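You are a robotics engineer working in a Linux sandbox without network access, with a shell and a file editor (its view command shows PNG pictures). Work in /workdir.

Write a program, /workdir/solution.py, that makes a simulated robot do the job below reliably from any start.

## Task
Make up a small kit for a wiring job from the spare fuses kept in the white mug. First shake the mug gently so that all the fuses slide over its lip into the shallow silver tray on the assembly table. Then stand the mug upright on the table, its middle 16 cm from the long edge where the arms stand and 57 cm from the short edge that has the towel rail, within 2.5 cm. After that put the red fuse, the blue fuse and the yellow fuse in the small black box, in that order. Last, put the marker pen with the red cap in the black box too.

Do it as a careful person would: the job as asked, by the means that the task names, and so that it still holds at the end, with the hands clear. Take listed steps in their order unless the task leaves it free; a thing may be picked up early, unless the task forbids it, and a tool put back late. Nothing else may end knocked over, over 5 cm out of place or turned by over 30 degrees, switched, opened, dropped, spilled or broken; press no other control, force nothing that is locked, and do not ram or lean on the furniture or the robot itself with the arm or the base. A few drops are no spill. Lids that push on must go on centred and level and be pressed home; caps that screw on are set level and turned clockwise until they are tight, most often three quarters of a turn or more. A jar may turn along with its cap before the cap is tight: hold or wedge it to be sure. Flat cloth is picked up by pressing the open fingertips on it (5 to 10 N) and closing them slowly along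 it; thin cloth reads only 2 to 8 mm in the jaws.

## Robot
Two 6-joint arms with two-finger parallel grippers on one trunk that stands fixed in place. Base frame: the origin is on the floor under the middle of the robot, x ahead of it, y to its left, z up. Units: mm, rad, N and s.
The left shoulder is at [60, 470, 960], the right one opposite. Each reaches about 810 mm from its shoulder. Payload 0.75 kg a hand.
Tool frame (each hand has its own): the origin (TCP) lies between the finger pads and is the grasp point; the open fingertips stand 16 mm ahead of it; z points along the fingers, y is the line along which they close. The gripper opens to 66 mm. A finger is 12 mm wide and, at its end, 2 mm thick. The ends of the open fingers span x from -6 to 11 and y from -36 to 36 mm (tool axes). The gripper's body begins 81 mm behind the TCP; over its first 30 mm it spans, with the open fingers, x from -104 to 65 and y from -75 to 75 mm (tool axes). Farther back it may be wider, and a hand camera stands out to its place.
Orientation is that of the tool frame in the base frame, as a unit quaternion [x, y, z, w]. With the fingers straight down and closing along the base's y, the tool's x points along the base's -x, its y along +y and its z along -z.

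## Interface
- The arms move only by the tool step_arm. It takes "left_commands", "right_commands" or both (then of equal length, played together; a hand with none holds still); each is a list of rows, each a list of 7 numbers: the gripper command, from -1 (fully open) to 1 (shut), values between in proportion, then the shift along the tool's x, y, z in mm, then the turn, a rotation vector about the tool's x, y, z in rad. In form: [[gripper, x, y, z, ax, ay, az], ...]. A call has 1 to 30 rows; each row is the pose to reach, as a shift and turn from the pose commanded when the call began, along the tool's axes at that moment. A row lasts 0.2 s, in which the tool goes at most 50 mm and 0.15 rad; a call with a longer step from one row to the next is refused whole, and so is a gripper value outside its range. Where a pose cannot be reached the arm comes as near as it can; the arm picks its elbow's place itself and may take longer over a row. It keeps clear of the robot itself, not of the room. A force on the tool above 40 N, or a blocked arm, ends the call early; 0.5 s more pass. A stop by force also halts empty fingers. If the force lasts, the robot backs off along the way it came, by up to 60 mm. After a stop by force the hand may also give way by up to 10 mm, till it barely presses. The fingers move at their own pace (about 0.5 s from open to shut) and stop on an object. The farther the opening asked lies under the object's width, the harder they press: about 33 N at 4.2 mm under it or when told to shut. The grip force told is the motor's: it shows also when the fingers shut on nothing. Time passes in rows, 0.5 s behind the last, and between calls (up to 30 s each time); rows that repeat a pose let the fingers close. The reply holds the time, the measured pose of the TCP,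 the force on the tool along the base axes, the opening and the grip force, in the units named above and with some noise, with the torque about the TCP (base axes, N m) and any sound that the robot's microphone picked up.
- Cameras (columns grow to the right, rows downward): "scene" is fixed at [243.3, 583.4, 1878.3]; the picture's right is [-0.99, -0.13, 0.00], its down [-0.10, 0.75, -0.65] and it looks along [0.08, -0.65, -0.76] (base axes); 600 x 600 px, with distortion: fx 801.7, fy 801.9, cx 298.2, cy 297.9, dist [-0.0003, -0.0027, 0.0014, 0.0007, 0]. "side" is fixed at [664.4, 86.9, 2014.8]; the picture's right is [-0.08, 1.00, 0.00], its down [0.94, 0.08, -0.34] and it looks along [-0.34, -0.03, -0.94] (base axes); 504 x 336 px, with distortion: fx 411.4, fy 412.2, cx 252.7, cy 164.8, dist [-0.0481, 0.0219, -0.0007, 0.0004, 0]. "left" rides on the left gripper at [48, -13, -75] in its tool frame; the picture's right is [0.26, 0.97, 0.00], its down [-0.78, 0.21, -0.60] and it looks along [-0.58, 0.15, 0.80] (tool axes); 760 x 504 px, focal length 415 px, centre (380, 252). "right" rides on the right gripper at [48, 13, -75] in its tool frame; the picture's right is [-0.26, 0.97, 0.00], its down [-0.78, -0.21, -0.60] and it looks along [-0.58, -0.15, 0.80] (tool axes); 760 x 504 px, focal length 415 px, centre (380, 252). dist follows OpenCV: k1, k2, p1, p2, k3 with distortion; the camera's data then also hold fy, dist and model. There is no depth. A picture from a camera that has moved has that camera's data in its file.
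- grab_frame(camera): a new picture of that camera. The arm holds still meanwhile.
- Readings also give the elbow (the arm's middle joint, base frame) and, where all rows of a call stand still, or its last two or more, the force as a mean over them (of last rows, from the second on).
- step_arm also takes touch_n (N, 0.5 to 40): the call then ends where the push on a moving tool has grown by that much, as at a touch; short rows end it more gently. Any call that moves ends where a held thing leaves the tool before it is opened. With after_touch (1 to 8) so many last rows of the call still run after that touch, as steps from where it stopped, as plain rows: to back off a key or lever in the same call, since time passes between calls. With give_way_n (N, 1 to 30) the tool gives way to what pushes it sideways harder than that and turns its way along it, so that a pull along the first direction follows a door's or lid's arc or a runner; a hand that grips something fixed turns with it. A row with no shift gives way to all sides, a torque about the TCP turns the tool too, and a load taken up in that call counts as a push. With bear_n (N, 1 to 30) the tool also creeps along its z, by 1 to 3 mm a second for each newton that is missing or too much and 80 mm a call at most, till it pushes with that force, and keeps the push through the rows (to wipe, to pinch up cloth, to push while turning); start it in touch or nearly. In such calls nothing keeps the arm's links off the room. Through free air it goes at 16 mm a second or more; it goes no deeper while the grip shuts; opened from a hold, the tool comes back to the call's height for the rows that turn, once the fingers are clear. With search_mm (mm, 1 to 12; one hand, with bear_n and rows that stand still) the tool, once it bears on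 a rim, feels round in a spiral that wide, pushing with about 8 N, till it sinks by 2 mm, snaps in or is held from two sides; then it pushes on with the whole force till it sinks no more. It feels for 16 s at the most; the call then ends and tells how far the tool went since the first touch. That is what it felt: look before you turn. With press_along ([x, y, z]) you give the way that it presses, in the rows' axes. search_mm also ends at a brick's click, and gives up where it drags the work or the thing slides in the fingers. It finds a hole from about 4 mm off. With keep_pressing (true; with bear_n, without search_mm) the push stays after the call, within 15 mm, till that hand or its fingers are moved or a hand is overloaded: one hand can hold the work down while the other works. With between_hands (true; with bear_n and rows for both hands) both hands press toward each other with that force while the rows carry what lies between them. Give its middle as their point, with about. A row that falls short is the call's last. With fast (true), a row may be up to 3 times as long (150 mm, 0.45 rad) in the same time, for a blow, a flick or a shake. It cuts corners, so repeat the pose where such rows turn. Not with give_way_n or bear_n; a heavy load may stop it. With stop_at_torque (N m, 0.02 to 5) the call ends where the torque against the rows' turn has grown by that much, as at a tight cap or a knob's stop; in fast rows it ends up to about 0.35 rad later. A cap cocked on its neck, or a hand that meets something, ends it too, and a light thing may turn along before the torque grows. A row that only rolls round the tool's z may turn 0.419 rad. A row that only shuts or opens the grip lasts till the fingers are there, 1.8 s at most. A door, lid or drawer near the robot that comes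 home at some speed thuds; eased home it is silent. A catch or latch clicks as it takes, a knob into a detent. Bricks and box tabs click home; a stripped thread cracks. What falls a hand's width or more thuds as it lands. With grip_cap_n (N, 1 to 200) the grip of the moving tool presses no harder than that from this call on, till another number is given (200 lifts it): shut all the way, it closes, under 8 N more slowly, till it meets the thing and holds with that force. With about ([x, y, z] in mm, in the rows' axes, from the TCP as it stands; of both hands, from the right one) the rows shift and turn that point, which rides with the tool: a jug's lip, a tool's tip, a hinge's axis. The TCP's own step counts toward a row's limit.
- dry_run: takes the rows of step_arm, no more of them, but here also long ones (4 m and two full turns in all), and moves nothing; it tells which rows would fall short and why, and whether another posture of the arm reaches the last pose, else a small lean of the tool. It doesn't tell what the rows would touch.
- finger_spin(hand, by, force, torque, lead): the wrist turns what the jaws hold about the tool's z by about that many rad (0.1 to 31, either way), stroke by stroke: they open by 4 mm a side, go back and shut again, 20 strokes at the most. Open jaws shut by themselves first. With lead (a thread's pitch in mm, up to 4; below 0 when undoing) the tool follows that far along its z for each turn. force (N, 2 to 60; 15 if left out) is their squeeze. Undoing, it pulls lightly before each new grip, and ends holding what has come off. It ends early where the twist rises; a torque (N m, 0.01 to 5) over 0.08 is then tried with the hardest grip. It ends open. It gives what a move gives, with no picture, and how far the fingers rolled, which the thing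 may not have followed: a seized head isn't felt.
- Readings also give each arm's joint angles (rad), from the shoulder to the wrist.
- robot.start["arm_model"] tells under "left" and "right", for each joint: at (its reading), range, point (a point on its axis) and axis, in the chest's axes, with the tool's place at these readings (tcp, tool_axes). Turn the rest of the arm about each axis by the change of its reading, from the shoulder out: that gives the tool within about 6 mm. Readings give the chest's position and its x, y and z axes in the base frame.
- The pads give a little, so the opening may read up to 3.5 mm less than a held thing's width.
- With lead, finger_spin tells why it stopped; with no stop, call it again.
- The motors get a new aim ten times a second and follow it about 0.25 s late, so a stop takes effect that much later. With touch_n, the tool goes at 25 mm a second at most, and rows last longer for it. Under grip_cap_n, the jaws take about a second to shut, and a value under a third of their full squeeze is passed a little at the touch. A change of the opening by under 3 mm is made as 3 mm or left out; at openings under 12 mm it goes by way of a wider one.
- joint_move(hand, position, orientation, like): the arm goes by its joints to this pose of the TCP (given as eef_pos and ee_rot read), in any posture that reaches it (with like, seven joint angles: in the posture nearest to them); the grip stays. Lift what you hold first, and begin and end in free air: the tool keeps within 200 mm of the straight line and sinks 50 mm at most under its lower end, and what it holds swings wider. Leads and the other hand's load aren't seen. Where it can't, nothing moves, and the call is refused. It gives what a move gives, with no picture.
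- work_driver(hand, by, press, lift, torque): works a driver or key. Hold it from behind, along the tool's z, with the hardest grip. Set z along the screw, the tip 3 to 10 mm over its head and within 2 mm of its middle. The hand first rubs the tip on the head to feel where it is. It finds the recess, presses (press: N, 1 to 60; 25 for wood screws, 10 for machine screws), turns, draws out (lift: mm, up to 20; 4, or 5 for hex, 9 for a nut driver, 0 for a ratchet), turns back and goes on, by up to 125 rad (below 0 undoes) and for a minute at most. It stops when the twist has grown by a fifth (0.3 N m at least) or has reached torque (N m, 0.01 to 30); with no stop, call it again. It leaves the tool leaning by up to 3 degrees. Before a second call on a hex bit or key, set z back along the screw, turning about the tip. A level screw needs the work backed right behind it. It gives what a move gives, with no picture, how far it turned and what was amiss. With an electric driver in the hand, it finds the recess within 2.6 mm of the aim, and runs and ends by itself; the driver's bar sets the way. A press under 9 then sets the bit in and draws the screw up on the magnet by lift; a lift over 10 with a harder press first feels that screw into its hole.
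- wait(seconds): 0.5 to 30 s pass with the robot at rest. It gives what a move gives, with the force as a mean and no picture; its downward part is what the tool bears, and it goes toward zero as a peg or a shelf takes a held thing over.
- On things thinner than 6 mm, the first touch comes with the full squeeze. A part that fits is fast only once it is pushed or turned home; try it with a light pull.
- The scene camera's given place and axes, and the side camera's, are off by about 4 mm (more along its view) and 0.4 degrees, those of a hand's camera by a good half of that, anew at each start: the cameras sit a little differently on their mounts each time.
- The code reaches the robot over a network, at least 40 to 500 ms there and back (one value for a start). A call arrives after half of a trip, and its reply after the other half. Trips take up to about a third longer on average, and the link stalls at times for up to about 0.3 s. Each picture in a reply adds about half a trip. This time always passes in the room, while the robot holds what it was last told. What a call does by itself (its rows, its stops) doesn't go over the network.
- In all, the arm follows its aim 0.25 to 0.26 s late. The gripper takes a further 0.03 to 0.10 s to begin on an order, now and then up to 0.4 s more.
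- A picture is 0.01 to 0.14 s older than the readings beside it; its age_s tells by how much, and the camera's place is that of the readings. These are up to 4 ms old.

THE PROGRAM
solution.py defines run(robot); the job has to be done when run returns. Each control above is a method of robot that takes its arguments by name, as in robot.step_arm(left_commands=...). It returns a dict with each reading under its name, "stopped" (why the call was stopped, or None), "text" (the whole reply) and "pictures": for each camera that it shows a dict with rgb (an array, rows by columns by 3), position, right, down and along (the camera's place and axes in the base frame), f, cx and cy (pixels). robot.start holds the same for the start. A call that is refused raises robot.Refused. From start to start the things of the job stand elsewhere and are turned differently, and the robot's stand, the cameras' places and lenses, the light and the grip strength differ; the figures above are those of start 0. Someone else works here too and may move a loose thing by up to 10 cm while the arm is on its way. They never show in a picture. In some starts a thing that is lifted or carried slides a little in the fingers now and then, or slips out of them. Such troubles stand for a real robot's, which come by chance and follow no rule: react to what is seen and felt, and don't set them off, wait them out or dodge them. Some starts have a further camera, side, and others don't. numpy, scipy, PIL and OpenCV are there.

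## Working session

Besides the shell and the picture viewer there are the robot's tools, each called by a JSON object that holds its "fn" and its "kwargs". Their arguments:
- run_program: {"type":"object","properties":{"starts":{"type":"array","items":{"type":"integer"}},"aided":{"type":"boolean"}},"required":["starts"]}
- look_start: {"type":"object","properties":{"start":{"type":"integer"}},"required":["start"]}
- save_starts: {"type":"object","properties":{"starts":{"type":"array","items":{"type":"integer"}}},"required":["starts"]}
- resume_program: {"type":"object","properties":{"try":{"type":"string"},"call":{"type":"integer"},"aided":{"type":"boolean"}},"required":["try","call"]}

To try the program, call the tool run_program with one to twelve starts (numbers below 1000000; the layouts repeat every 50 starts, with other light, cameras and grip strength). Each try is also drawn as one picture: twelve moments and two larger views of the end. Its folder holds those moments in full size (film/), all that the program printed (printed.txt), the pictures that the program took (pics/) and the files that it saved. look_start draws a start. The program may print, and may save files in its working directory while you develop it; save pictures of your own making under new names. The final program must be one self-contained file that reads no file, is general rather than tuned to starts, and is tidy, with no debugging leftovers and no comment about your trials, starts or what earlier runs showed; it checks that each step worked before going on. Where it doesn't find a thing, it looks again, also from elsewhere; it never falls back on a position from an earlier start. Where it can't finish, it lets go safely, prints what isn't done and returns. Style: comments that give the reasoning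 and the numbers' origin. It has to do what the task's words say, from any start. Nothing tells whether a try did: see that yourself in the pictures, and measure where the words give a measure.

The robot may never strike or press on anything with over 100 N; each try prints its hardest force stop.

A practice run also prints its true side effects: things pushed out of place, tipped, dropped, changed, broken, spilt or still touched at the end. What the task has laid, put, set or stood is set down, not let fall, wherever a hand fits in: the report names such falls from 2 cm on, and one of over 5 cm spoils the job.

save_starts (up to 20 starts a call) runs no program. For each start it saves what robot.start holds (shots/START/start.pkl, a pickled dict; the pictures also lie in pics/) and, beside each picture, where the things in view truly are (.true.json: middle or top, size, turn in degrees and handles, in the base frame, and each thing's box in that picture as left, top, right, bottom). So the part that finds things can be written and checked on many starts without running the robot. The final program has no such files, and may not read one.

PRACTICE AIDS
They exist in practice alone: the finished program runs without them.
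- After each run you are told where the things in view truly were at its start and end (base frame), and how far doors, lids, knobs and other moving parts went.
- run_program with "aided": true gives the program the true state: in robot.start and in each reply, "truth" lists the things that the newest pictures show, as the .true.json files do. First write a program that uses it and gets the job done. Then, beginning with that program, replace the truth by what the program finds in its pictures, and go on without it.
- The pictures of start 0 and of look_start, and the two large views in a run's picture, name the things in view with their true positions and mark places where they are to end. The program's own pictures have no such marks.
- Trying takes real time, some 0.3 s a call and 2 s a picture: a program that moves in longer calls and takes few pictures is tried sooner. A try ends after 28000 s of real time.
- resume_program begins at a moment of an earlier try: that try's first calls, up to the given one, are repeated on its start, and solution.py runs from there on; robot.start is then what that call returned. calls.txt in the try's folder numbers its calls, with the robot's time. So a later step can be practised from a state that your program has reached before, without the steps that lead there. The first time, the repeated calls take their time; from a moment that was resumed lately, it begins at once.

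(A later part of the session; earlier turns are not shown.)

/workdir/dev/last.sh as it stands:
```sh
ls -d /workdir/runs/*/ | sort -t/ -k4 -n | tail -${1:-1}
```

View /workdir/v/a.png

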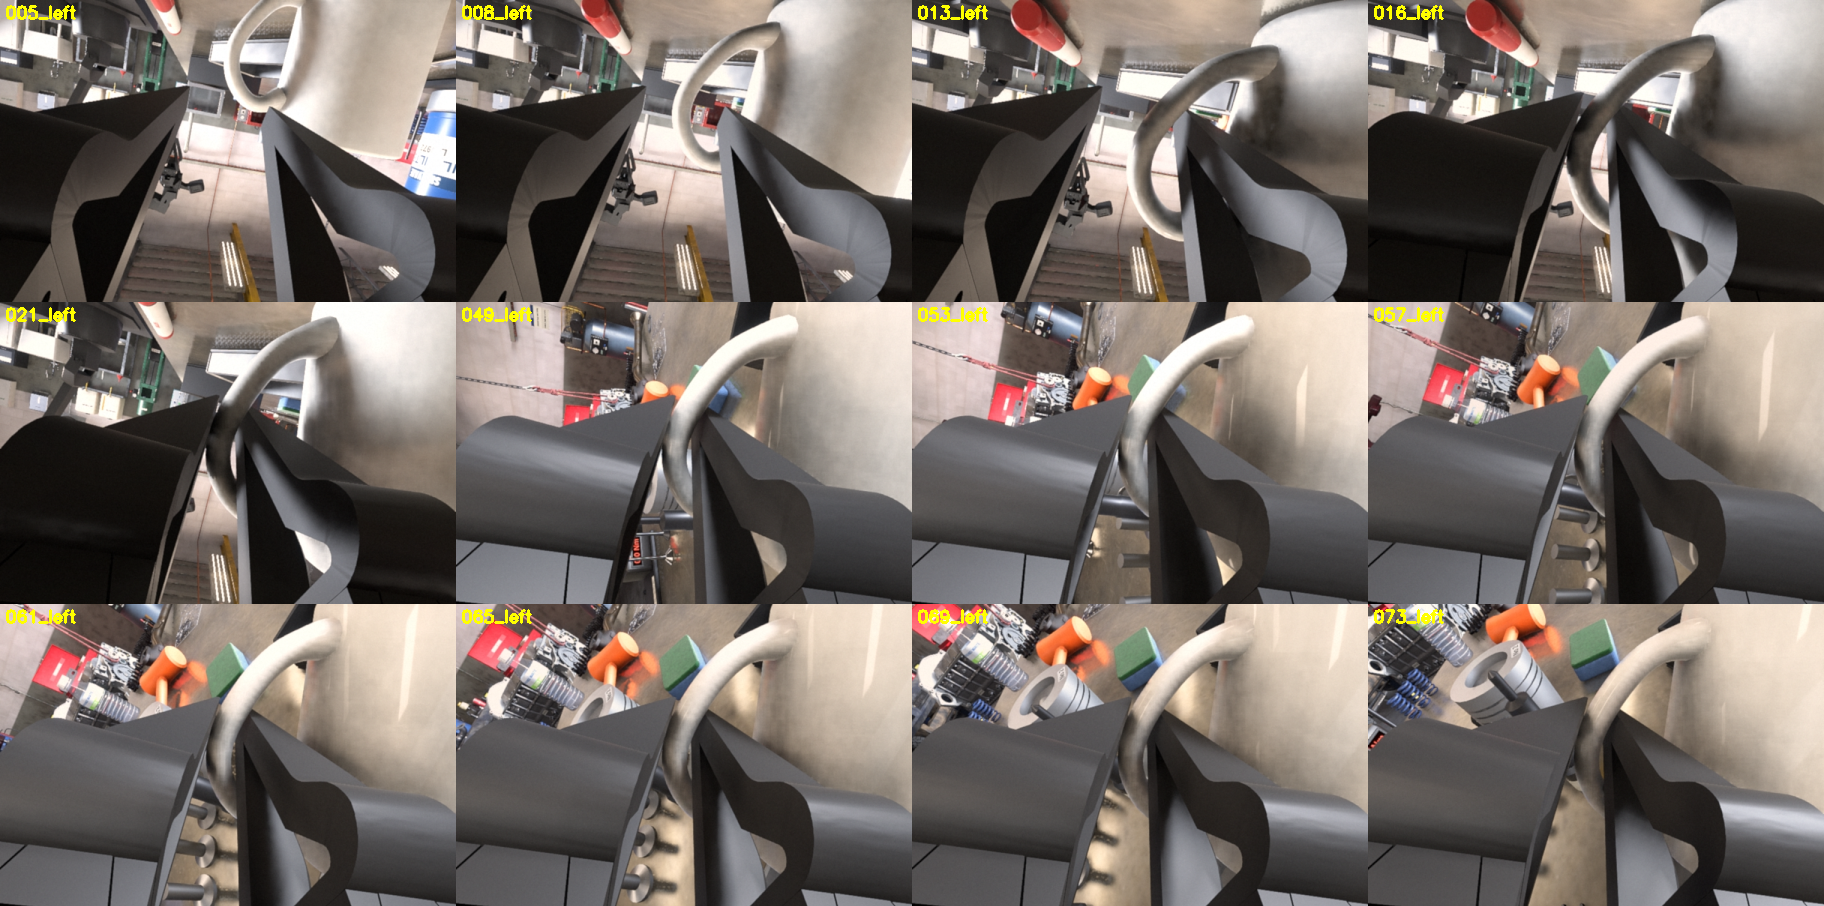

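```bash
cd /workdir; cat > dev/aided.py <<'E'
import pickle, cv2
import numpy as np
from scipy.spatial.transform import Rotation as Rot
np.set_printoptions(precision=1, suppress=True, linewidth=200)
UP = np.array([0, 0, 1.])
def rot(v): return Rot.from_rotvec(v).as_matrix()
def rv(R): return Rot.from_matrix(R).as_rotvec()
def flat(a): return np.array([np.cos(a), np.sin(a), 0.])
def tool_R(azim, pitch, roll=0.0):
    a, p = np.radians([azim, pitch])
    z = np.array([np.cos(a)*np.cos(p), np.sin(a)*np.cos(p), -np.sin(p)])
    y = np.array([-np.sin(a), np.cos(a), 0.0])
    return np.c_[np.cross(y, z), y, z] @ rot([0, 0, np.radians(roll)])
LOG = []; TXT = open('log.txt', 'w')
def say(*a): print(*a, file=TXT, flush=True)
class Arm:
    def __init__(s, robot, h):
        s.robot, s.h = robot, h; s.r = robot.start; s.g = -1.0
        s.S = np.array([60, 470 if h == 'left' else -470, 960.]); s.aim = s.pose()
    def pose(s): return np.array(s.r[s.h+'_eef_pos']), Rot.from_quat(s.r[s.h+'_ee_rot']).as_matrix()
    def ik(s, p, R):
        w = p-200*R[:, 2]-s.S
        psi = np.arctan2(w[1], w[0]); r = np.hypot(w[0], w[1]); D = np.hypot(r, w[2])
        if D > 600: return None
        a = np.arctan2(r, w[2])
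        up = a-np.arccos((305.9**2+D*D-300**2)/(2*305.9*D)); fore = a+np.arccos((300**2+D*D-305.9**2)/(2*300*D))
        W = (rot([0, 0, psi])@rot([0, fore, 0])).T@R
        return np.array([psi, up, fore, np.arctan2(W[1, 2], W[0, 2]), np.arccos(np.clip(W[2, 2], -1, 1)), np.arctan2(W[2, 1], -W[2, 0])])
    def ok(s, p, R):
        q = s.ik(p, R)
        return q is not None and abs(q[3]) < 2.6 and 0.35 < q[4] < 2.15 and abs(q[5]) < 2.9 and q[2]-q[1] > 0.35
    def fk(s, q):
        Z = rot([0, 0, q[0]]); F = Z@rot([0, q[2], 0]); R = F@rot([0, 0, q[3]])@rot([0, q[4], 0])@rot([0, 0, q[5]])
        return s.S+305.9*(Z@rot([0, q[1], 0]))[:, 2]+300*F[:, 2]+200*R[:, 2], R
    def path(s, poses, tag='', hold=1, **kw):
        poses = list(poses)+[poses[-1]]*hold
        while poses:
            part, poses = poses[:30], poses[30:]
            p0, R0 = s.aim
            s.r = s.robot.step_arm(**{s.h+'_commands': [[float(x) for x in (s.g, *(R0.T@(p-p0)), *rv(R0.T@R))] for p, R in part]}, **kw)
            s.aim = part[-1]
            if s.r['stopped']: s.aim = s.pose(); break
        r = s.r
        say(f"{s.h[0]} {tag:8s} t {r['clock']:6.1f} at", s.pose()[0], 'lag', s.pose()[0]-s.aim[0], 'F', np.array(r[s.h+'_contact_force']), 'w', r[s.h+'_width'], r[s.h+'_grasp_force'], r['stopped'] or '', [l for l in r['text'].split('\n') if not l.startswith(('left', 'right', 'chest', 'clock', 'stopped'))] or '')
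        return r['stopped']
    def line(s, p, R=None, step=30, turn=0.1, **kw):
        p = np.array(p, float); p0, R0 = s.aim; R = R0 if R is None else R; w = rv(R0.T@R)
        n = int(max(1, np.ceil(np.linalg.norm(p-p0)/step), np.ceil(np.linalg.norm(w)/turn)))
        return s.path([(p0+(p-p0)*k/n, R0@rot(w*k/n)) for k in range(1, n+1)], **kw)
    def swing(s, p, R, **kw):
        q0, q1 = s.ik(*s.aim), s.ik(np.array(p, float), R)
        if q0 is None or q1 is None: return s.line(p, R, **kw)
        for n in range(2, 200):
            P = [s.fk(q0+(q1-q0)*k/n) for k in range(n+1)]
            if all(np.linalg.norm(a[0]-b[0]) < 40 and np.linalg.norm(rv(a[1].T@b[1])) < 0.12 for a, b in zip(P, P[1:])): break
        return s.path(P[1:], **kw)
    def by(s, d, **kw): return s.line(s.aim[0]+d, **kw)
    def settle(s, p, n=2):
        for k in range(n):
            e = p-s.pose()[0]
            if np.linalg.norm(e) < 1.5: break
            s.by(e, tag='fix')
    def grip(s, w, n=4, **kw):
        s.g = float(np.clip(1-w/33, -1, 1)); return s.path([s.aim], 'grip', n, **kw)
    def look(s, tag, cam=None):
        cam = cam or s.h
        r = s.robot.grab_frame(camera=cam); p = dict(r['pictures'][cam]); p['png'] = cv2.imencode('.png', p.pop('rgb'))[1]
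        LOG.append(dict(tag=tag, cam=cam, pic=p, truth=r['truth'], hand=s.h, read={k: v for k, v in s.r.items() if k not in ('pictures', 'truth')}))
        for o in r['truth']:
            n = o['name'] if o['name'] != 'parts tray' else ('tray' if o['size'][2] < 40 else 'box')
            if n in ('mug', 'tray', 'box', 'marker pen', 'assembly table'):
                if n in T and 'centre' in o and n in ('tray', 'box') and np.abs(np.subtract(T[n]['centre'], o['centre'])).max() > 4: say('   MOVED', n, T[n]['centre'], o['centre'], T[n]['yaw'], o['yaw'])
                T[n] = o
        T['fuses'] = [o for o in r['truth'] if o['name'] == 'fuse']
        say('   look', tag, 'mug', T['mug']['centre'], T['mug']['yaw'], T['mug']['tilt'], 'pen', T['marker pen']['centre'], T['marker pen']['yaw'], [(o['centre'], o['yaw'], o['tilt']) for o in T['fuses']]) if len(T) >= 6 else None
    def touch(s, z):
        s.by([0, 0, -10], step=3, hold=0, tag='pre')
        return s.line([*s.aim[0][:2], z], step=3, touch_n=5, tag='touch')
    def lean(s, p, azim=None, top=88):
        for pitch in range(top, 30, -3):
            az = np.degrees(np.arctan2(p[1]-s.S[1], p[0]-s.S[0])) if azim is None else azim
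            R = tool_R(az, pitch)
            if s.ok(p, R) and s.ok(p+50*UP, R): return R
T = {}
def mug_frame():
    m = T['mug']; hd = flat(np.radians(m['yaw'])); base = np.array(m['centre'])-19*hd; base[2] = 920
    return base, hd
def job(robot):
    L, Rr = Arm(robot, 'left'), Arm(robot, 'right')
    L.look('start', 'scene')
    top = T['assembly table']['top']; corner = np.array([top[0]-412, top[1]+923, 920.]); goal = corner+[160, -570, 0]
    if Rr.pose()[0][1] > -400: Rr.swing([300, -470, 1160], tool_R(0, 90))
    L.swing([corner[0]+10, 560, 1160], tool_R(20, 90)); L.look('corner_far')
    L.swing(corner+[10, -10, 90], tool_R(45, 90)); L.line(corner+[10, -10, 50]); L.look('corner_near'); L.by([0, 0, 130])
    for attempt in range(3):
        base, hd = mug_frame(); az = T['mug']['yaw']+90
        R = tool_R(az, 75); L.swing(base+hd*35-flat(np.radians(az))*75+[0, 0, 130], R); L.look('mug_far')
        base, hd = mug_frame()
        R = tool_R(az, 30); p = base+hd*73+[0, 0, 58]+R[:, 2]*2
        L.g = 0.0
        L.line(p-75*R[:, 2], R); L.look('mug_mid')
        L.line(p-40*R[:, 2], R, step=10); L.settle(p-40*R[:, 2]); L.look('mug_near')
        if np.linalg.norm(mug_frame()[0]-base) > 6: say('MUG MOVED'); L.by(-60*R[:, 2]+[0, 0, 60]); L.g = -1.0; continue
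        L.by(40*R[:, 2], step=8); L.settle(p); L.look('mug_at')
        if np.linalg.norm(mug_frame()[0]-base) > 12: say('MUG MOVED'); L.by(-90*R[:, 2]); L.by([0, 0, 60]); L.g = -1.0; continue
        break
    L.grip(0); L.look('mug_gripped')
    L.by([0, 0, 50], step=6); L.look('mug_lifted'); L.look('mug_lifted', 'scene')
    droop = np.radians(T['mug']['tilt']-2)
    Rw = rot(np.cross(UP, -hd)*droop)@np.c_[hd, np.cross(UP, hd), UP]
    Rm = R.T@Rw; pm = R.T@(Rw@np.array([-73, 0, -58.])-R[:, 2]*2)
    tray = np.array(T['tray']['centre']); long = flat(np.radians(T['tray']['yaw']))
    def pour(beta, kappa, tilt, lip):
        u = flat(beta); M = rot(np.cross(UP, u)*tilt)@np.c_[-u, np.cross(UP, -u), UP]
        o = lip-M@[-39, 0, 95]; M = M@rot([0, 0, kappa]); Rt = M@Rm.T
        return o-Rt@pm, Rt
    best = None
    for b in range(-40, 100, 10):
        for k in range(-50, 51, 10):
            be, ka = np.radians([b, k]); lip = np.r_[tray[:2], 958]-12*flat(be)
            P = [pour(be, ka, np.radians(t), lip+[0, 0, max(0, 90-t)*1.1]+long*e) for t, e in ((10, 0), (50, 0), (90, 25), (90, -25), (120, 25), (120, -25))]
            if all(L.ok(*x) for x in P) and all(x[1][2, 2] < 0.0 for x in P):
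                c = abs(k)+0.3*abs(b-20)-40*min(L.ik(*x)[4] for x in P)
                if best is None or c < best[0]: best = c, be, ka
    _, be, ka = best; say('pour', np.degrees([be, ka])); lip = np.r_[tray[:2], 960]-12*flat(be)
    up_pose = L.aim
    L.by([0, 0, 25]); L.line(*pour(be, ka, np.radians(10), lip+[0, 0, 115]-25*long), step=20, turn=0.06); L.look('carry', 'scene')
    way = [pour(be, ka, np.radians(t), lip+[0, 0, max(0, 90-t)*1.3+10]-25*long) for t in range(10, 89, 3)]
    L.path(way, 'tilt'); L.look('tilted', 'scene'); L.look('tilted')
    rows = []
    for k, t in enumerate(np.linspace(88, 118, 60)):
        p, R1 = pour(be, ka, np.radians(t), lip+[0, 0, 6]+long*(-25+50*k/59))
        rows.append((p+flat(be)*6*(-1)**k, R1))
    for k in range(4):
        L.path(rows[15*k:15*k+15], 'shake', hold=0); L.look('shake', 'scene')
    L.path([pour(be, ka, np.radians(t), lip+[0, 0, max(0, 90-t)*1.3+15]+25*long) for t in range(118, 5, -6)], 'untilt')
    Rset = np.c_[hd, np.cross(UP, hd), UP]@Rm.T; pset = goal-Rset@pm
    L.line(pset+[0, 0, 60], Rset, step=20, turn=0.06); L.line(pset+[0, 0, 25], step=6); L.settle(pset+[0, 0, 25]); L.look('mug_over', 'scene'); L.look('mug_over')
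    L.touch(pset[2]-20); L.look('mug_down'); L.grip(28); L.look('mug_open'); L.by(-60*Rset[:, 2], step=8); L.g = -1.0
    L.line(goal+[-40, 60, 170], tool_R(-70, 70)); L.line(goal+[10, -5, 150], L.lean(goal+[10, -5, 150])); L.look('mug_inside')
    say('RESULT mug', mug_frame()[0]-goal, T['mug']['tilt'])
    L.by([0, 0, 50]); L.swing([300, 470, 1160], tool_R(0, 90)); L.look('poured', 'scene')
    A = Rr
    def view(c, tag, dist=230):
        for pitch in range(100, 40, -5):
            R = tool_R(np.degrees(np.arctan2(c[1]-A.S[1], c[0]-A.S[0])), pitch)
            p = c-R@(np.array([48, 13, -75])+dist*np.array([-0.47, -0.13, 0.87]))
            if A.ok(p, R): break
        A.g = -1.0; A.swing(p, R); A.look(tag)
    def inside(o, n):
        d = rot([0, 0, -np.radians(T[n]['yaw'])])@np.subtract(o['centre'], T[n]['centre'])
        return (np.abs(d[:2]) < np.array(T[n]['size'][:2])/2).all()
    done = 0
    for k in range(6):
        view(np.array(T['tray']['centre']), 'tray_far', 270)
        fs = [o for o in T['fuses'] if inside(o, 'tray')]
        if not fs: break
        f = fs[0]; c = np.array(f['centre']); rad = np.degrees(np.arctan2(c[1]-A.S[1], c[0]-A.S[0]))
        az = rad+(f['yaw']+90-rad+90) % 180-90
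        R = A.lean(c+16*UP, az)
        if R is None: az = rad+(f['yaw']-rad+45) % 90-45; R = A.lean(c+16*UP, az)
        if R is None: say('unreachable'); break
        p = np.r_[c[:2], 925]-16*R[:, 2]; A.g = 1-46/33
        A.line(p+[0, 0, 80], R); A.line(p+[0, 0, 45], step=8); A.settle(p+[0, 0, 45]); A.look('fuse_hover')
        if min(np.linalg.norm(np.subtract(o['centre'], c)) for o in T['fuses']+[dict(centre=[0, 0, 0])]) > 6: say('FUSE MOVED'); A.by([0, 0, 50]); continue
        A.by([0, 0, -15], step=4); A.touch(p[2]-14); A.by([0, 0, 2]); A.look('fuse_at'); A.grip(0, grip_cap_n=15); A.look('fuse_gripped')
        A.by([0, 0, 50], step=6); A.look('fuse_lifted')
        if A.r['right_width'] < 4: say('EMPTY'); continue
        A.by([0, 0, 50])
        b = np.array(T['box']['centre']); by = np.radians(T['box']['yaw'])
        q = np.r_[b[:2], 930]+flat(by+np.pi/2)*(done-1)*28
        rad = np.degrees(np.arctan2(b[1]-A.S[1], b[0]-A.S[0])); az = rad+(T['box']['yaw']+90-rad+90) % 180-90
        R = A.lean(q+16*UP, az); q = q-16*R[:, 2]
        A.line(q+[0, 0, 110], R); A.look('box_far'); A.line(q+[0, 0, 65], step=10); A.look('box_hover')
        if np.linalg.norm(np.array(T['box']['centre'])-b) > 6: q = q+np.array(T['box']['centre'])-b; A.line(q+[0, 0, 65])
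        A.line(q+[0, 0, 22], step=6); A.touch(q[2]-20); A.grip(A.r['right_width']+12); A.look('fuse_put'); A.by([0, 0, 90], step=10); done += 1
        view(np.array(T['box']['centre']), 'box_after', 250)
    for k in range(3):
        view(np.array(T['marker pen']['centre']), 'pen_far', 250)
        f = T['marker pen']; c = np.array(f['centre']); rad = np.degrees(np.arctan2(c[1]-A.S[1], c[0]-A.S[0]))
        az = rad+(f['yaw']-rad+90) % 180-90
        R = A.lean(c+8*UP, az); p = np.r_[c[:2], 924]-16*R[:, 2]; A.g = 1-46/33
        A.line(p+[0, 0, 80], R); A.line(p+[0, 0, 40], step=8); A.settle(p+[0, 0, 40]); A.look('pen_hover')
        if np.linalg.norm(np.array(T['marker pen']['centre'])-c) > 6: say('PEN MOVED'); A.by([0, 0, 50]); continue
        A.by([0, 0, -15], step=4); A.touch(p[2]-14); A.by([0, 0, 4]); A.look('pen_at'); A.grip(0, grip_cap_n=25)
        A.by([0, 0, 50], step=6); A.look('pen_lifted')
        if A.r['right_width'] < 4: say('EMPTY'); continue
        A.by([0, 0, 55])
        b = np.array(T['box']['centre']); rad = np.degrees(np.arctan2(b[1]-A.S[1], b[0]-A.S[0]))
        az = min((rad+(T['box']['yaw']+s*42-rad+90) % 180-90 for s in (1, -1)), key=lambda a: abs(a-rad))
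        R = tool_R(az, np.degrees(np.arcsin(-R[2, 2]))); q = np.r_[b[:2], 930]-16*R[:, 2]
        A.line(q+[0, 0, 120], R); A.look('penbox_far'); A.line(q+[0, 0, 65], step=10); A.settle(q+[0, 0, 65]); A.look('penbox_hover')
        A.by([0, 0, -8], step=4); A.touch(q[2]-20); A.look('pen_down'); A.grip(A.r['right_width']+12); A.by([0, 0, 100], step=10)
        view(np.array(T['box']['centre']), 'box_after', 250)
        break
    A.swing([300, -470, 1160], tool_R(0, 90)); A.look('end', 'scene')
def run(robot):
    try: job(robot)
    except Exception:
        import traceback; say(traceback.format_exc()); print(traceback.format_exc()[-300:])
    finally: pickle.dump(LOG, open('log.pkl', 'wb'))
E
cp dev/aided.py solution.py
```

```text
(no output)
```

{"fn": "run_program", "kwargs": {"starts": [3], "aided": true}}

```text
start 3: the program ran to its end; ended at 333 s after 208 calls; force stops 1, the hardest at 40 N; side effects: none; picture: runs/009_start3/film.png
truly, at the start (base frame, mm): mug middle [412.0, 130.0, 967.0], turned -180.0 degrees; parts tray middle [441.0, -88.0, 935.0], turned -128.0 degrees; assembly table top [682.0, -223.0, 920.0], turned -90.0 degrees; fuse middle [432.0, 118.0, 931.0], turned -90.0 degrees; parts tray middle [397.0, -306.0, 947.0], turned -56.0 degrees; fuse middle [432.0, 143.0, 936.0], turned -90.0 degrees; fuse middle [432.0, 145.0, 943.0], turned -98.0 degrees; marker pen middle [300.0, 9.0, 929.0], turned 91.0 degrees; sponge middle [585.0, -400.0, 936.0]; spanner middle [575.0, 20.0, 923.0], turned -86.0 degrees; fuel injector middle [575.0, -170.0, 995.0], turned -90.0 degrees; radiator cap middle [570.0, 435.0, 935.0], turned -10.0 degrees
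truly, at the end (base frame, mm): mug middle [407.0, 124.0, 967.0], turned -154.0 degrees; parts tray middle [456.0, -95.0, 935.0], turned -133.0 degrees; assembly table top [682.0, -223.0, 920.0], turned -90.0 degrees; fuse middle [372.0, -319.0, 928.0], turned -57.0 degrees; parts tray middle [397.0, -307.0, 947.0], turned -57.0 degrees; fuse middle [396.0, -300.0, 932.0], turned 123.0 degrees; fuse middle [478.0, -119.0, 928.0], turned -24.0 degrees; marker pen middle [395.0, -299.0, 946.0], turned -12.0 degrees; radiator cap middle [570.0, 435.0, 935.0], turned -10.0 degrees; sponge middle [585.0, -400.0, 936.0]; cap tester pump handle middle [656.0, 520.0, 1063.0], turned to -0.0 degrees (shut 0.0, open 35.0); cap tester bleed button middle [634.0, 564.0, 941.0], slid to -0.0 (shut 0.0, open 6.0); fuel injector middle [575.0, -170.0, 995.0], turned -90.0 degrees
truly, parts that move: cap tester pump handle turns from 0 (shut) to 35 (open) degrees: -0 at the start, -0 to -0 on the way, -0 at the end; cap tester bleed button slides from 0 (shut) to 6 (open) mm: -0 at the start, -0 to -0 on the way, -0 at the end; ring filer crank turns from 0 (shut) to 360 (open) degrees: 0 at the start, 0 to 0 on the way, 0 at the end
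```

```bash
cd /workdir; R=$(dev/last.sh); cat $R/log.txt | sed -e 's/\.0\b//g' -e 's/  */ /g' | cut -c1-200 | grep -E "look (mug_lifted|shake|mug_over|mug_inside|fuse_lifted|box_after|pen_lifted|end)|MOVED|RESULT|EMPTY|stop|touch|pour|grip|Error|\['"; df -h /workdir | tail -1; du -sh $R
```

```text
l grip t 27.1 at [359. 126.2 979.5] lag [ 0. -0.4 4.4] F [-7.4 5.7 3. ] w 12.9 33.3 
 look mug_gripped mug [408, 125, 969] -175 1 pen [300, 9, 929] 91 [([428, 113, 932], -86, 1), ([426, 138, 936], -86, 19), ([426, 140, 944], -94, 19)]
 look mug_lifted mug [408, 126, 985] -177 14 pen [300, 9, 929] 91 [([420, 116, 944], -88, 14), ([420, 140, 950], -84, 20), ([422, 143, 957], -93, 20)]
 look mug_lifted mug [408, 126, 985] -177 14 pen [300, 9, 929] 91 [([420, 116, 944], -88, 14), ([420, 140, 950], -84, 20), ([422, 143, 958], -93, 20)]
pour [30. 20.]
 look shake mug [413, -114, 1019] -50 96 pen [300, 9, 929] 91 [([375, -126, 992], -66, 97), ([391, -120, 990], -99, 97)]
 look shake mug [404, -127, 1017] -30 104 pen [300, 9, 929] 91 [([389, -126, 983], -57, 172), ([424, -116, 966], -156, 164)]
 look shake mug [411, -129, 1027] -16 111 pen [300, 9, 929] 91 [([454, -103, 944], -74, 180), ([463, -109, 936], -151, 180), ([459, -115, 928], -19, 0)]
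 look shake mug [405, -138, 1029] -7 119 pen [300, 9, 929] 91 [([454, -103, 944], -74, 180), ([463, -109, 936], -151, 180), ([459, -115, 928], -19, 0)]
l untilt t 63.1 at [ 423. -143.9 1052.1] lag [0. 0. 0.] F [-14.5 12.9 -3.2] w 9.9 32.6 stopped in row 6 (left hand): the force on the tool passed its limit at 40 N (the readings are from after the sto
l t 71.5 at [ 358. 127.3 1025.6] lag [ 0.8 -1. -11.4] F [ 14.8 -11. -3.1] w 9.5 33.1 ['stops so far: 1, the hardest at 40 N']
l t 73.7 at [ 356.2 127.7 1007.4] lag [-1. -0.6 5.4] F [ 0.9 -0.1 3.9] w 9.5 33.4 ['stops so far: 1, the hardest at 40 N']
l fix t 75 at [ 356.7 127.4 1002.4] lag [-1.5 -1.4 5.8] F [ 1.8 -0.3 4.3] w 9.5 33 ['stops so far: 1, the hardest at 40 N']
 MOVED tray [440, -90, 935] [455, -96, 935] -128 -133
 look mug_over mug [408, 123, 989] -180 17 pen [300, 9, 929] 91 [([473, -104, 944], -85, 180), ([475, -116, 936], -156, 180), ([472, -123, 928], -24, 0)]
 look mug_over mug [408, 123, 989] -180 17 pen [300, 9, 929] 91 [([473, -104, 944], -85, 180), ([475, -116, 936], -156, 180), ([472, -123, 928], -24, 0)]
l pre t 77.5 at [355.9 128.3 991.9] lag [-2.3 -0.5 5.3] F [2.5 0.7 4.4] w 9.5 32.4 ['stops so far: 1, the hardest at 40 N']
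l touch t 79.5 at [355.8 127.6 983.5] lag [0. 0. 0.] F [ 1.1 1.9 -3.3] w 9.5 32.8 stopped in row 6 (left hand): the force on the tool changed by as much as was asked; the commanded pose now lies on th
l grip t 81.8 at [356.3 128.2 982.1] lag [ 0.5 0.6 -1.4] F [ 4.7 -0.8 -3.1] w 28.6 0.1 ['stops so far: 1, the hardest at 40 N']
l t 84.9 at [ 351.9 178.1 1011.4] lag [ 2.3 -1.5 -1.4] F [12.7 -7.6 -3.2] w 28.6 0.1 ['stops so far: 1, the hardest at 40 N']
l t 87.9 at [ 390.2 192.7 1095.5] lag [0.2 2.7 5.5] F [-12.3 9.7 -9.6] w 66 0 ['stops so far: 1, the hardest at 40 N']
l t 90.2 at [ 440.5 129.1 1075.2] lag [0.5 4.1 5.2] F [-14.2 14.5 -10.1] w 66 0.1 ['stops so far: 1, the hardest at 40 N']
 look mug_inside mug [407, 124, 967] -154 0 pen [300, 9, 929] 91 [([473, -104, 944], -85, 180), ([475, -116, 936], -156, 180), ([472, -123, 928], -24, 0)]
RESULT mug [-5.9 2.3 0. ] 0
l t 92 at [ 441.6 127.8 1125.5] lag [1.6 2.8 5.5] F [-20.4 18.4 -16.2] w 66 0.1 ['stops so far: 1, the hardest at 40 N']
l t 95.5 at [ 302. 471.5 1162.8] lag [2. 1.5 2.8] F [12. -0.8 8.2] w 66 0 ['stops so far: 1, the hardest at 40 N']
 look poured mug [407, 124, 967] -154 0 pen [300, 9, 929] 91 [([473, -104, 944], -85, 180), ([475, -116, 936], -156, 180), ([472, -123, 928], -24, 0)]
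r t 99.5 at [ 383.2 -136.2 1094.9] lag [ 0.7 -2. 0. ] F [-15.9 -17.3 -13.1] w 66 0.1 ['stops so far: 1, the hardest at 40 N']
r t 102.3 at [ 470.5 -104.4 1018.7] lag [-1.1 -0.3 -2.2] F [-21.9 -20.4 -10.4] w 45.9 0.1 ['stops so far: 1, the hardest at 40 N']
r t 104.3 at [ 473.3 -102.8 973.9] lag [ 1.7 1.3 -12. ] F [15.5 16.4 6.4] w 45.9 0.1 ['stops so far: 1, the hardest at 40 N']
r fix t 105.5 at [ 470.1 -105.6 975.1] lag [ 0.2 -0.2 -22.9] F [-2.2 -1.3 -6.9] w 45.9 0.1 ['stops so far: 1, the hardest at 40 N']
r fix t 106.7 at [ 471.2 -104. 997.7] lag [ -0.2 -0. -11.1] F [-14.9 -13.4 -8.3] w 45.9 0 ['stops so far: 1, the hardest at 40 N']
r t 108.9 at [ 472.9 -103.1 984. ] lag [ 1.5 0.9 -9.8] F [14.2 12.9 6.5] w 45.9 0 ['stops so far: 1, the hardest at 40 N']
r pre t 110.5 at [ 473. -103.2 972.7] lag [ 1.6 0.8 -11.1] F [13.7 13.3 5.3] w 45.9 0 ['stops so far: 1, the hardest at 40 N']
r touch t 112.1 at [ 473. -103.3 959.9] lag [0. 0. 0.] F [15.5 15.1 5.1] w 45.9 0 stopped in row 4 (right hand): the force on the tool changed by as much as was asked; the commanded pose now lies on t
r t 113.2 at [ 472.4 -103.8 959.7] lag [-0.6 -0.5 -2.2] F [ 9.6 10.3 1.2] w 45.9 0.1 ['stops so far: 1, the hardest at 40 N']
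r grip t 116.5 at [ 472.3 -104. 958.9] lag [-0.7 -0.7 -3. ] F [0.4 0.9 0.5] w 28.2 12.9 ['stops so far: 1, the hardest at 40 N']
 look fuse_gripped mug [407, 124, 967] -154 0 pen [300, 9, 929] 91 [([473, -100, 945], -85, 176), ([475, -116, 936], -156, 180), ([472, -123, 928], -24, 0)]
r t 119.7 at [ 470.6 -105.4 1021.1] lag [-2.4 -2.1 9.2] F [-20.8 -19.4 -10.8] w 28.2 12.9 ['stops so far: 1, the hardest at 40 N']
 look fuse_lifted mug [407, 124, 967] -154 0 pen [300, 9, 929] 91 [([471, -102, 1007], -84, 176), ([475, -116, 936], -156, 180), ([472, -123, 928], -24, 0)]
r t 121.2 at [ 469.7 -105.6 1036.2] lag [ -3.3 -2.3 -25.7] F [-6.8 -7.6 -2.7] w 28.2 12.8 ['stops so far: 1, the hardest at 40 N']
r t 124.1 at [ 369.9 -322. 1022.5] lag [ -3.4 -0. -33.5] F [ 6.8 5.1 -2.7] w 28.2 12.7 ['stops so far: 1, the hardest at 40 N']
r t 126.5 at [ 370.4 -323.4 988.6] lag [ -2.9 -1.4 -22.4] F [3. 1.3 6.2] w 28.2 13.2 ['stops so far: 1, the hardest at 40 N']
r t 129.5 at [ 372. -323.2 945. ] lag [ -1.3 -1.2 -23. ] F [ 1.2 -0.1 6.9] w 28.2 12.6 ['stops so far: 1, the hardest at 40 N']
r pre t 131.1 at [ 374.1 -321.8 941.9] lag [ 0.8 0.2 -16.1] F [ 2.7 -0.4 18.1] w 28.6 13.2 ['stops so far: 1, the hardest at 40 N']
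r touch t 132.6 at [ 374.9 -321. 940.1] lag [0. 0. 0.] F [ 0.8 -0.1 -1.3] w 28.2 13 stopped in row 4 (right hand): the force on the tool changed by as much as was asked; the commanded pose now lies on
r grip t 134.4 at [ 374.8 -320.7 940.3] lag [-0.1 0.3 0.2] F [1. 0.3 0.9] w 40.1 0 ['stops so far: 1, the hardest at 40 N']
r t 137.6 at [ 374.4 -319.9 1021.2] lag [-0.5 1.1 -8.9] F [ 0.5 1.5 -9.3] w 40.5 0.2 ['stops so far: 1, the hardest at 40 N']
r t 139.2 at [ 350.9 -309.9 1099.7] lag [-0.3 -0.7 0.3] F [-12.1 -7.7 -9.6] w 66 0.1 ['stops so far: 1, the hardest at 40 N']
 look box_after mug [407, 124, 967] -154 0 pen [300, 9, 929] 91 [([377, -317, 928], -57, 180), ([475, -116, 936], -156, 180), ([472, -123, 928], -24, 0)]
r t 141.7 at [ 381.8 -134.9 1096.7] lag [-0.7 -0.7 1.8] F [-12.9 -13.8 -9. ] w 66 0.1 ['stops so far: 1, the hardest at 40 N']
r t 145.7 at [ 474.9 -115.5 1028.9] lag [-0.3 1. 7.9] F [0.9 1.5 4.3] w 45.9 0 ['stops so far: 1, the hardest at 40 N']
r t 147.7 at [ 476.2 -116.1 976.2] lag [ 1. 0.4 -9.8] F [19.5 16.1 6.8] w 45.9 0 ['stops so far: 1, the hardest at 40 N']
r fix t 148.9 at [ 474.9 -117.3 982.2] lag [ 0.6 -0.4 -13.6] F [-9.4 -7.5 -7.5] w 45.9 0.1 ['stops so far: 1, the hardest at 40 N']
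r fix t 150.1 at [ 475.7 -116.4 991.4] lag [ 1.1 -0.3 -8.2] F [-14.8 -12.7 -9.5] w 45.9 0.1 ['stops so far: 1, the hardest at 40 N']
r t 152.3 at [ 476. -116.3 972.7] lag [ 1.4 -0.2 -11.9] F [21.9 17.1 7. ] w 45.9 0.1 ['stops so far: 1, the hardest at 40 N']
r pre t 153.9 at [ 476.3 -116.5 961.3] lag [ 1.7 -0.4 -13.3] F [22.1 17.7 5.4] w 45.9 0.1 ['stops so far: 1, the hardest at 40 N']
r touch t 155.8 at [ 475.5 -117.1 945.7] lag [0. 0. 0.] F [21. 16.6 10.6] w 46.2 0.9 stopped in row 6 (right hand): the force on the tool changed by as much as was asked; the commanded pose now lies o
r t 157 at [ 475.3 -117.1 945.9] lag [-0.2 0. -1.8] F [21.8 17.7 9.1] w 45.9 0 ['stops so far: 1, the hardest at 40 N']
r grip t 160.2 at [ 474.4 -116.8 945.9] lag [-1.1 0.3 -1.8] F [21.3 17.4 8.8] w 28.2 12.7 ['stops so far: 1, the hardest at 40 N']
 look fuse_gripped mug [407, 124, 967] -154 0 pen [300, 9, 929] 91 [([377, -317, 928], -57, 180), ([474, -116, 936], -157, 180), ([478, -119, 928], -24, 0)]
r t 163.4 at [ 474.2 -118. 999.7] lag [-1.3 -0.9 2. ] F [-21.2 -17.8 -9.9] w 28.2 12.5 ['stops so far: 1, the hardest at 40 N']
 look fuse_lifted mug [407, 124, 967] -154 0 pen [300, 9, 929] 91 [([377, -317, 928], -57, 180), ([473, -118, 990], -156, 179), ([478, -119, 928], -24, 0)]
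r t 165 at [ 473.6 -118.7 1023.8] lag [ -1.9 -1.6 -23.9] F [1.7 1.1 1.6] w 28.2 12.6 ['stops so far: 1, the hardest at 40 N']
r t 168.8 at [ 395. -308.3 1026.8] lag [ -2.5 0. -29.2] F [14.4 8. 4.4] w 28.2 13.3 ['stops so far: 1, the hardest at 40 N']
r t 171.3 at [ 396.7 -308.1 993.7] lag [ -0.8 0.2 -17.3] F [1.6 1.3 6.5] w 28.2 12.6 ['stops so far: 1, the hardest at 40 N']
r t 174.4 at [ 398.7 -306. 950.2] lag [ 1.2 2.3 -17.8] F [ 1.5 -1. 6.3] w 28.2 12.6 ['stops so far: 1, the hardest at 40 N']
r pre t 176 at [ 399.8 -305.7 945.6] lag [ 2.3 2.6 -12.4] F [ 4.3 1.8 13.8] w 28.6 13.2 ['stops so far: 1, the hardest at 40 N']
r touch t 177.8 at [ 401.9 -303.7 940.7] lag [0. 0. 0.] F [-2. -0.8 -1.5] w 28.2 12.8 stopped in row 5 (right hand): the force on the tool changed by as much as was asked; the commanded pose now lies 
r grip t 179.6 at [ 402. -303.8 940.9] lag [ 0.1 -0.1 0.2] F [ 0.1 0. -0.9] w 40.5 0.1 ['stops so far: 1, the hardest at 40 N']
r t 182.9 at [ 400.9 -303.9 1021.7] lag [-1. -0.2 -9. ] F [ 0.5 0.4 -8.6] w 40.5 0 ['stops so far: 1, the hardest at 40 N']
r t 184.5 at [ 350.2 -312.3 1101.2] lag [ 0. -3. 1.8] F [-11.9 -7. -10. ] w 66 0.1 ['stops so far: 1, the hardest at 40 N']
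 look box_after mug [407, 124, 967] -154 0 pen [300, 9, 929] 91 [([378, -318, 928], -56, 180), ([401, -300, 932], 124, 164), ([478, -119, 928], -24, 0)]
r t 187.1 at [ 383. -140.5 1096.2] lag [-0.5 -7.3 1.3] F [-14.9 -16. -10.9] w 66 0 ['stops so far: 1, the hardest at 40 N']
r t 189.4 at [ 478.3 -119.7 1025.6] lag [ 0.5 -0.2 4.6] F [-3.2 -1.8 1.1] w 46.2 0 ['stops so far: 1, the hardest at 40 N']
r t 191.4 at [ 479.5 -119.2 974.6] lag [ 1.7 0.3 -11.4] F [21.1 17.6 6.4] w 46.2 0.1 ['stops so far: 1, the hardest at 40 N']
r fix t 192.7 at [ 477.5 -121. 978.6] lag [ 1.5 -1.2 -18.8] F [-5.6 -4.2 -8. ] w 46.2 0 ['stops so far: 1, the hardest at 40 N']
r fix t 193.8 at [ 478.1 -120. 994.4] lag [ 1.8 -1.7 -10.4] F [-13. -9.6 -9.9] w 46.2 0 ['stops so far: 1, the hardest at 40 N']
r t 196 at [ 478. -120. 975.7] lag [ 1.7 -1.7 -14.1] F [24.6 19.3 6.9] w 46.2 0.1 ['stops so far: 1, the hardest at 40 N']
r pre t 197.6 at [ 477.9 -119.9 964.8] lag [ 1.6 -1.6 -15. ] F [25.7 21. 5.2] w 46.2 0.2 ['stops so far: 1, the hardest at 40 N']
r touch t 199.5 at [ 478. -119.9 964.7] lag [0. 0. 0.] F [4.5 3.4 2.8] w 46.2 0 stopped in row 5 (right hand): the force on the tool changed by as much as was asked; the commanded pose now lies on the
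r t 200.7 at [ 478. -119.8 964.6] lag [ 0. 0.1 -2.1] F [13.7 10.1 5.7] w 46.2 0.1 ['stops so far: 1, the hardest at 40 N']
r grip t 204.9 at [ 477.5 -119.1 965.9] lag [-0.5 0.8 -0.8] F [11.7 9. 4.3] w 0 3.1 ['stops so far: 1, the hardest at 40 N']
 look fuse_gripped mug [407, 124, 967] -154 0 pen [300, 9, 929] 91 [([378, -318, 928], -56, 180), ([401, -300, 932], 124, 164), ([478, -119, 928], -24, 0)]
r t 208.3 at [ 475.6 -120.1 1022.5] lag [-2.4 -0.2 5.8] F [-24.2 -20.7 -11.6] w 0 3.5 ['stops so far: 1, the hardest at 40 N']
 look fuse_lifted mug [407, 124, 967] -154 0 pen [300, 9, 929] 91 [([378, -318, 928], -56, 180), ([401, -300, 932], 124, 164), ([478, -119, 928], -24, 0)]
EMPTY
r t 210.5 at [ 384.9 -130. 1086.2] lag [ 1.4 3.2 -8.7] F [18.4 18.7 9.7] w 66 0 ['stops so far: 1, the hardest at 40 N']
r t 213 at [ 476.5 -117.3 1029.6] lag [-1.3 2.2 8.6] F [-13.9 -10.4 -4.8] w 46.2 0 ['stops so far: 1, the hardest at 40 N']
r t 215.1 at [ 478.1 -116.6 977.3] lag [ 0.3 2.9 -8.7] F [21. 17.9 6.2] w 46.2 0 ['stops so far: 1, the hardest at 40 N']
r fix t 216.3 at [ 476.4 -119.7 977.7] lag [ -1. 2.7 -17. ] F [ 5. 4.6 -5.2] w 46.2 0.2 ['stops so far: 1, the hardest at 40 N']
r fix t 217.5 at [ 477.1 -120.3 991.8] lag [ -1.7 1.9 -11.2] F [-7.2 -4.8 -8.1] w 46.2 0.2 ['stops so far: 1, the hardest at 40 N']
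r t 219.8 at [ 478.1 -119.6 976.1] lag [ -0.7 2.6 -11.9] F [24.9 20.7 6.4] w 46.2 0.1 ['stops so far: 1, the hardest at 40 N']
r pre t 221.3 at [ 478.5 -119.2 967.3] lag [ -0.3 3. -10.7] F [22. 19.6 6.6] w 46.2 0 ['stops so far: 1, the hardest at 40 N']
r touch t 223.4 at [ 478.9 -119.6 964.7] lag [0. 0. 0.] F [6. 4.9 4.4] w 46.2 0.1 stopped in row 6 (right hand): the force on the tool changed by as much as was asked; the commanded pose now lies on t
r t 224.6 at [ 478.8 -119.6 964.7] lag [-0.1 0. -2. ] F [5.7 5.5 1.8] w 46.2 0.1 ['stops so far: 1, the hardest at 40 N']
r grip t 229.2 at [ 477.7 -121.1 963.5] lag [-1.2 -1.5 -3.2] F [ 2.2 1.5 -0.2] w 0 10.5 ['stops so far: 1, the hardest at 40 N']
 look fuse_gripped mug [407, 124, 967] -154 0 pen [300, 9, 929] 91 [([378, -318, 928], -56, 180), ([401, -300, 932], 124, 164), ([478, -119, 928], -24, 0)]
r t 232.6 at [ 477.2 -120.8 1022.2] lag [-1.7 -1.2 5.5] F [-24.3 -19.7 -11.9] w 0 10.3 ['stops so far: 1, the hardest at 40 N']
 look fuse_lifted mug [407, 124, 967] -154 0 pen [300, 9, 929] 91 [([378, -318, 928], -56, 180), ([401, -300, 932], 124, 164), ([478, -119, 928], -24, 0)]
EMPTY
r t 234.8 at [ 386.6 -131.3 1087.5] lag [ 3.1 1.9 -7.4] F [19.9 19.8 11.3] w 66 0.1 ['stops so far: 1, the hardest at 40 N']
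r t 237.3 at [ 474.6 -120.5 1029.2] lag [-3.2 -1. 8.2] F [-17.6 -13.9 -6.8] w 46.2 0.1 ['stops so far: 1, the hardest at 40 N']
r t 239.3 at [ 477.2 -120.6 975.2] lag [ -0.6 -1.1 -10.8] F [22.8 20.8 6.1] w 46.2 0.1 ['stops so far: 1, the hardest at 40 N']
r fix t 240.5 at [ 477.5 -120.6 987.5] lag [-0.8 -2.2 -9.3] F [ -9.3 -7.3 -10. ] w 46.2 0.1 ['stops so far: 1, the hardest at 40 N']
r fix t 241.7 at [ 478.1 -120.3 989.4] lag [-0.5 -3. -5.9] F [-12.2 -9.6 -7.3] w 46.2 0.1 ['stops so far: 1, the hardest at 40 N']
r t 244.3 at [ 479.2 -118.9 977.3] lag [ 0.6 -1.6 -3. ] F [17. 13.5 6.9] w 46.2 0.1 ['stops so far: 1, the hardest at 40 N']
r pre t 245.9 at [ 479.1 -119.4 964.6] lag [ 0.5 -2.1 -5.7] F [20.3 16.7 7.8] w 46.2 0 ['stops so far: 1, the hardest at 40 N']
r touch t 247.6 at [ 479.3 -119.3 964.4] lag [0. 0. 0.] F [2.4 2. 1.7] w 45.9 0 stopped in row 4 (right hand): the force on the tool changed by as much as was asked; the commanded pose now lies on the
r t 248.8 at [ 478.7 -119.7 964.7] lag [-0.6 -0.4 -1.7] F [-10.3 -8.1 -5.3] w 46.2 0.1 ['stops so far: 1, the hardest at 40 N']
r grip t 253.1 at [ 479.1 -118.8 966.6] lag [-0.2 0.5 0.2] F [-3.2 -3.1 -1.8] w 0 15.1 ['stops so far: 1, the hardest at 40 N']
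 look fuse_gripped mug [407, 124, 967] -154 0 pen [300, 9, 929] 91 [([378, -318, 928], -56, 180), ([401, -300, 932], 124, 164), ([478, -119, 928], -24, 0)]
r t 256.3 at [ 477.4 -119.6 1022. ] lag [-1.9 -0.3 5.6] F [-23.9 -19.3 -10.9] w 0 15.3 ['stops so far: 1, the hardest at 40 N']
 look fuse_lifted mug [407, 124, 967] -154 0 pen [300, 9, 929] 91 [([378, -318, 928], -56, 180), ([401, -300, 932], 124, 164), ([478, -119, 928], -24, 0)]
EMPTY
r t 258.5 at [ 387.5 -129.6 1088. ] lag [ 4. 3.6 -6.9] F [19.2 18.7 10.3] w 66 0.1 ['stops so far: 1, the hardest at 40 N']
r t 261 at [ 477.5 -117.8 1029.2] lag [-0.3 1.7 8.2] F [-6.9 -4.4 -1.6] w 45.9 0.1 ['stops so far: 1, the hardest at 40 N']
r t 263 at [ 477.1 -118.6 973.9] lag [ -0.7 0.9 -12.1] F [24.6 21.4 6.5] w 45.9 0 ['stops so far: 1, the hardest at 40 N']
r fix t 264.1 at [ 476.1 -119.1 986.7] lag [ -2.3 1.3 -11.4] F [-6.4 -4.7 -9. ] w 45.9 0.2 ['stops so far: 1, the hardest at 40 N']
r fix t 265.4 at [ 478.1 -119.5 990.1] lag [-2. 1.3 -7.3] F [-10.7 -7.7 -8.7] w 45.9 0 ['stops so far: 1, the hardest at 40 N']
r t 267.6 at [ 479.7 -119.1 976.9] lag [-0.4 1.7 -5.5] F [19.8 17.2 5.9] w 45.9 0 ['stops so far: 1, the hardest at 40 N']
r pre t 269.3 at [ 479.8 -119.4 965. ] lag [-0.3 1.4 -7.4] F [21.6 17.9 6.6] w 45.9 0.1 ['stops so far: 1, the hardest at 40 N']
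r touch t 270.5 at [ 479.9 -119.5 964.6] lag [0. 0. 0.] F [20.9 17.8 10.9] w 45.9 0 stopped in row 2 (right hand): the force on the tool changed by as much as was asked; the commanded pose now lies on
r t 271.7 at [ 479.8 -119.5 964.7] lag [-0.1 0. -1.9] F [10.3 7.1 3. ] w 45.9 0 ['stops so far: 1, the hardest at 40 N']
r grip t 275.9 at [ 478.7 -120. 962.3] lag [-1.2 -0.5 -4.3] F [7.3 6. 1.4] w 0 12.9 ['stops so far: 1, the hardest at 40 N']
 look fuse_gripped mug [407, 124, 967] -154 0 pen [300, 9, 929] 91 [([378, -318, 928], -56, 180), ([401, -300, 932], 124, 164), ([478, -119, 928], -24, 0)]
r t 279.1 at [ 477.7 -120.8 1023.4] lag [-2.2 -1.3 6.8] F [-24.2 -20.1 -12.3] w 0 12.1 ['stops so far: 1, the hardest at 40 N']
 look fuse_lifted mug [407, 124, 967] -154 0 pen [300, 9, 929] 91 [([378, -318, 928], -56, 180), ([401, -300, 932], 124, 164), ([478, -119, 928], -24, 0)]
EMPTY
r t 281.9 at [ 258.3 -32.4 1067.5] lag [ 1.2 0.7 -9.5] F [10.8 23.7 7.5] w 65.6 0 ['stops so far: 1, the hardest at 40 N']
r t 284.4 at [ 293.3 5.6 1028.7] lag [-6.7 -2.8 8.7] F [-1.7 -3.4 2. ] w 45.6 0 ['stops so far: 1, the hardest at 40 N']
r t 286.5 at [296.1 7. 979.2] lag [-3.9 -1.4 -0.8] F [ 7. 14.4 5.7] w 45.6 0 ['stops so far: 1, the hardest at 40 N']
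r fix t 287.6 at [300. 6.7 982.5] lag [-3.9 -3.2 1.7] F [-11.8 -20.8 -7.2] w 45.6 0.1 ['stops so far: 1, the hardest at 40 N']
r fix t 288.9 at [300.9 8.5 983.3] lag [-3. -3.1 5. ] F [-11.7 -24.2 -8.7] w 45.6 0.1 ['stops so far: 1, the hardest at 40 N']
r t 291 at [302. 10. 972.3] lag [-1.9 -1.6 9. ] F [3.1 5.6 6. ] w 45.6 0 ['stops so far: 1, the hardest at 40 N']
r pre t 292.6 at [302. 10.1 961.5] lag [-1.9 -1.5 8.2] F [3.9 5.9 7. ] w 45.6 0 ['stops so far: 1, the hardest at 40 N']
r touch t 295.7 at [302.9 11.2 936.2] lag [-1. -0.4 10.2] F [2. 5.1 6.5] w 45.6 0 ['stops so far: 1, the hardest at 40 N']
r t 297 at [302.5 10.1 935.9] lag [-1.4 -1.5 5.9] F [ -7.3 -13.8 -1.4] w 45.6 0.1 ['stops so far: 1, the hardest at 40 N']
r grip t 300.2 at [302. 9.3 936.2] lag [-1.9 -2.3 6.2] F [ -6.7 -13.3 0.9] w 15.6 20 ['stops so far: 1, the hardest at 40 N']
r t 302.9 at [302.7 9.4 980.7] lag [-1.2 -2.2 0.7] F [ -6.1 -11.1 -5. ] w 15.6 20.4 ['stops so far: 1, the hardest at 40 N']
 look pen_lifted mug [407, 124, 967] -154 0 pen [299, 9, 974] 92 [([378, -318, 928], -56, 180), ([401, -300, 932], 124, 164), ([478, -119, 928], -24, 0)]
r t 304.8 at [ 303. 8.5 1040.4] lag [-0.9 -3.1 5.4] F [-14.3 -26.9 -12.4] w 15.6 20.8 ['stops so far: 1, the hardest at 40 N']
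r t 309.6 at [ 397.9 -307.2 1061.7] lag [ 0.4 0.7 -4.3] F [14.5 8.4 4.2] w 15.6 20.7 ['stops so far: 1, the hardest at 40 N']
r t 312.3 at [ 395.6 -308.8 1012.3] lag [-1.9 -0.9 1.3] F [9.7 6. 5.5] w 15.6 20.2 ['stops so far: 1, the hardest at 40 N']
r fix t 313.5 at [ 396. -308.7 1012.3] lag [-3.3 -1.8 2.6] F [-2. -1.2 1. ] w 15.6 20.5 ['stops so far: 1, the hardest at 40 N']
r fix t 314.6 at [ 396.4 -308.7 1012.1] lag [-4.4 -2.6 3.7] F [-7.2 -3.2 -1.8] w 15.6 20.5 ['stops so far: 1, the hardest at 40 N']
r t 316.6 at [ 399.3 -307.3 1007.9] lag [-1.5 -1.2 7.5] F [3. 1. 6.3] w 15.6 20.3 ['stops so far: 1, the hardest at 40 N']
r pre t 318.2 at [ 399.6 -307.1 998.6] lag [-1.2 -1. 8.2] F [ 1.4 -0.1 6.6] w 15.6 20.4 ['stops so far: 1, the hardest at 40 N']
r touch t 322.5 at [ 400.1 -307.1 957.1] lag [0. 0. 0.] F [-9.4 -4.9 -4.2] w 15.6 20.5 stopped in row 17 (right hand): the force on the tool changed by as much as was asked; the commanded pose now lie
r grip t 325.3 at [ 399.1 -307.5 957.8] lag [-1. -0.4 0.7] F [-10.1 -3.6 -3.8] w 27.5 0 ['stops so far: 1, the hardest at 40 N']
r t 328.3 at [ 400. -306.2 1045.5] lag [ -0.1 0.9 -11.6] F [ 0.4 -0.3 -7.9] w 27.5 0.1 ['stops so far: 1, the hardest at 40 N']
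r t 330.5 at [ 350.8 -308.5 1090.5] lag [ 1.6 -0. -8.9] F [-0.1 -0.9 -8.6] w 65.6 0 ['stops so far: 1, the hardest at 40 N']
 look box_after mug [407, 124, 967] -154 0 pen [395, -299, 946] -12 [([372, -319, 928], -57, 180), ([396, -300, 932], 123, 165), ([478, -119, 928], -24, 0)]
r t 332.9 at [ 304.1 -467.7 1158.2] lag [ 4.1 2.3 -1.8] F [11.1 1.5 8.3] w 65.6 0.2 ['stops so far: 1, the hardest at 40 N']
 look end mug [407, 124, 967] -154 0 pen [395, -299, 946] -12 [([372, -319, 928], -57, 180), ([396, -300, 932], 123, 165), ([478, -119, 928], -24, 0)]
/dev/vda        252G  2.0G   80G   3% /
85M	/workdir/runs/009_start3/
```

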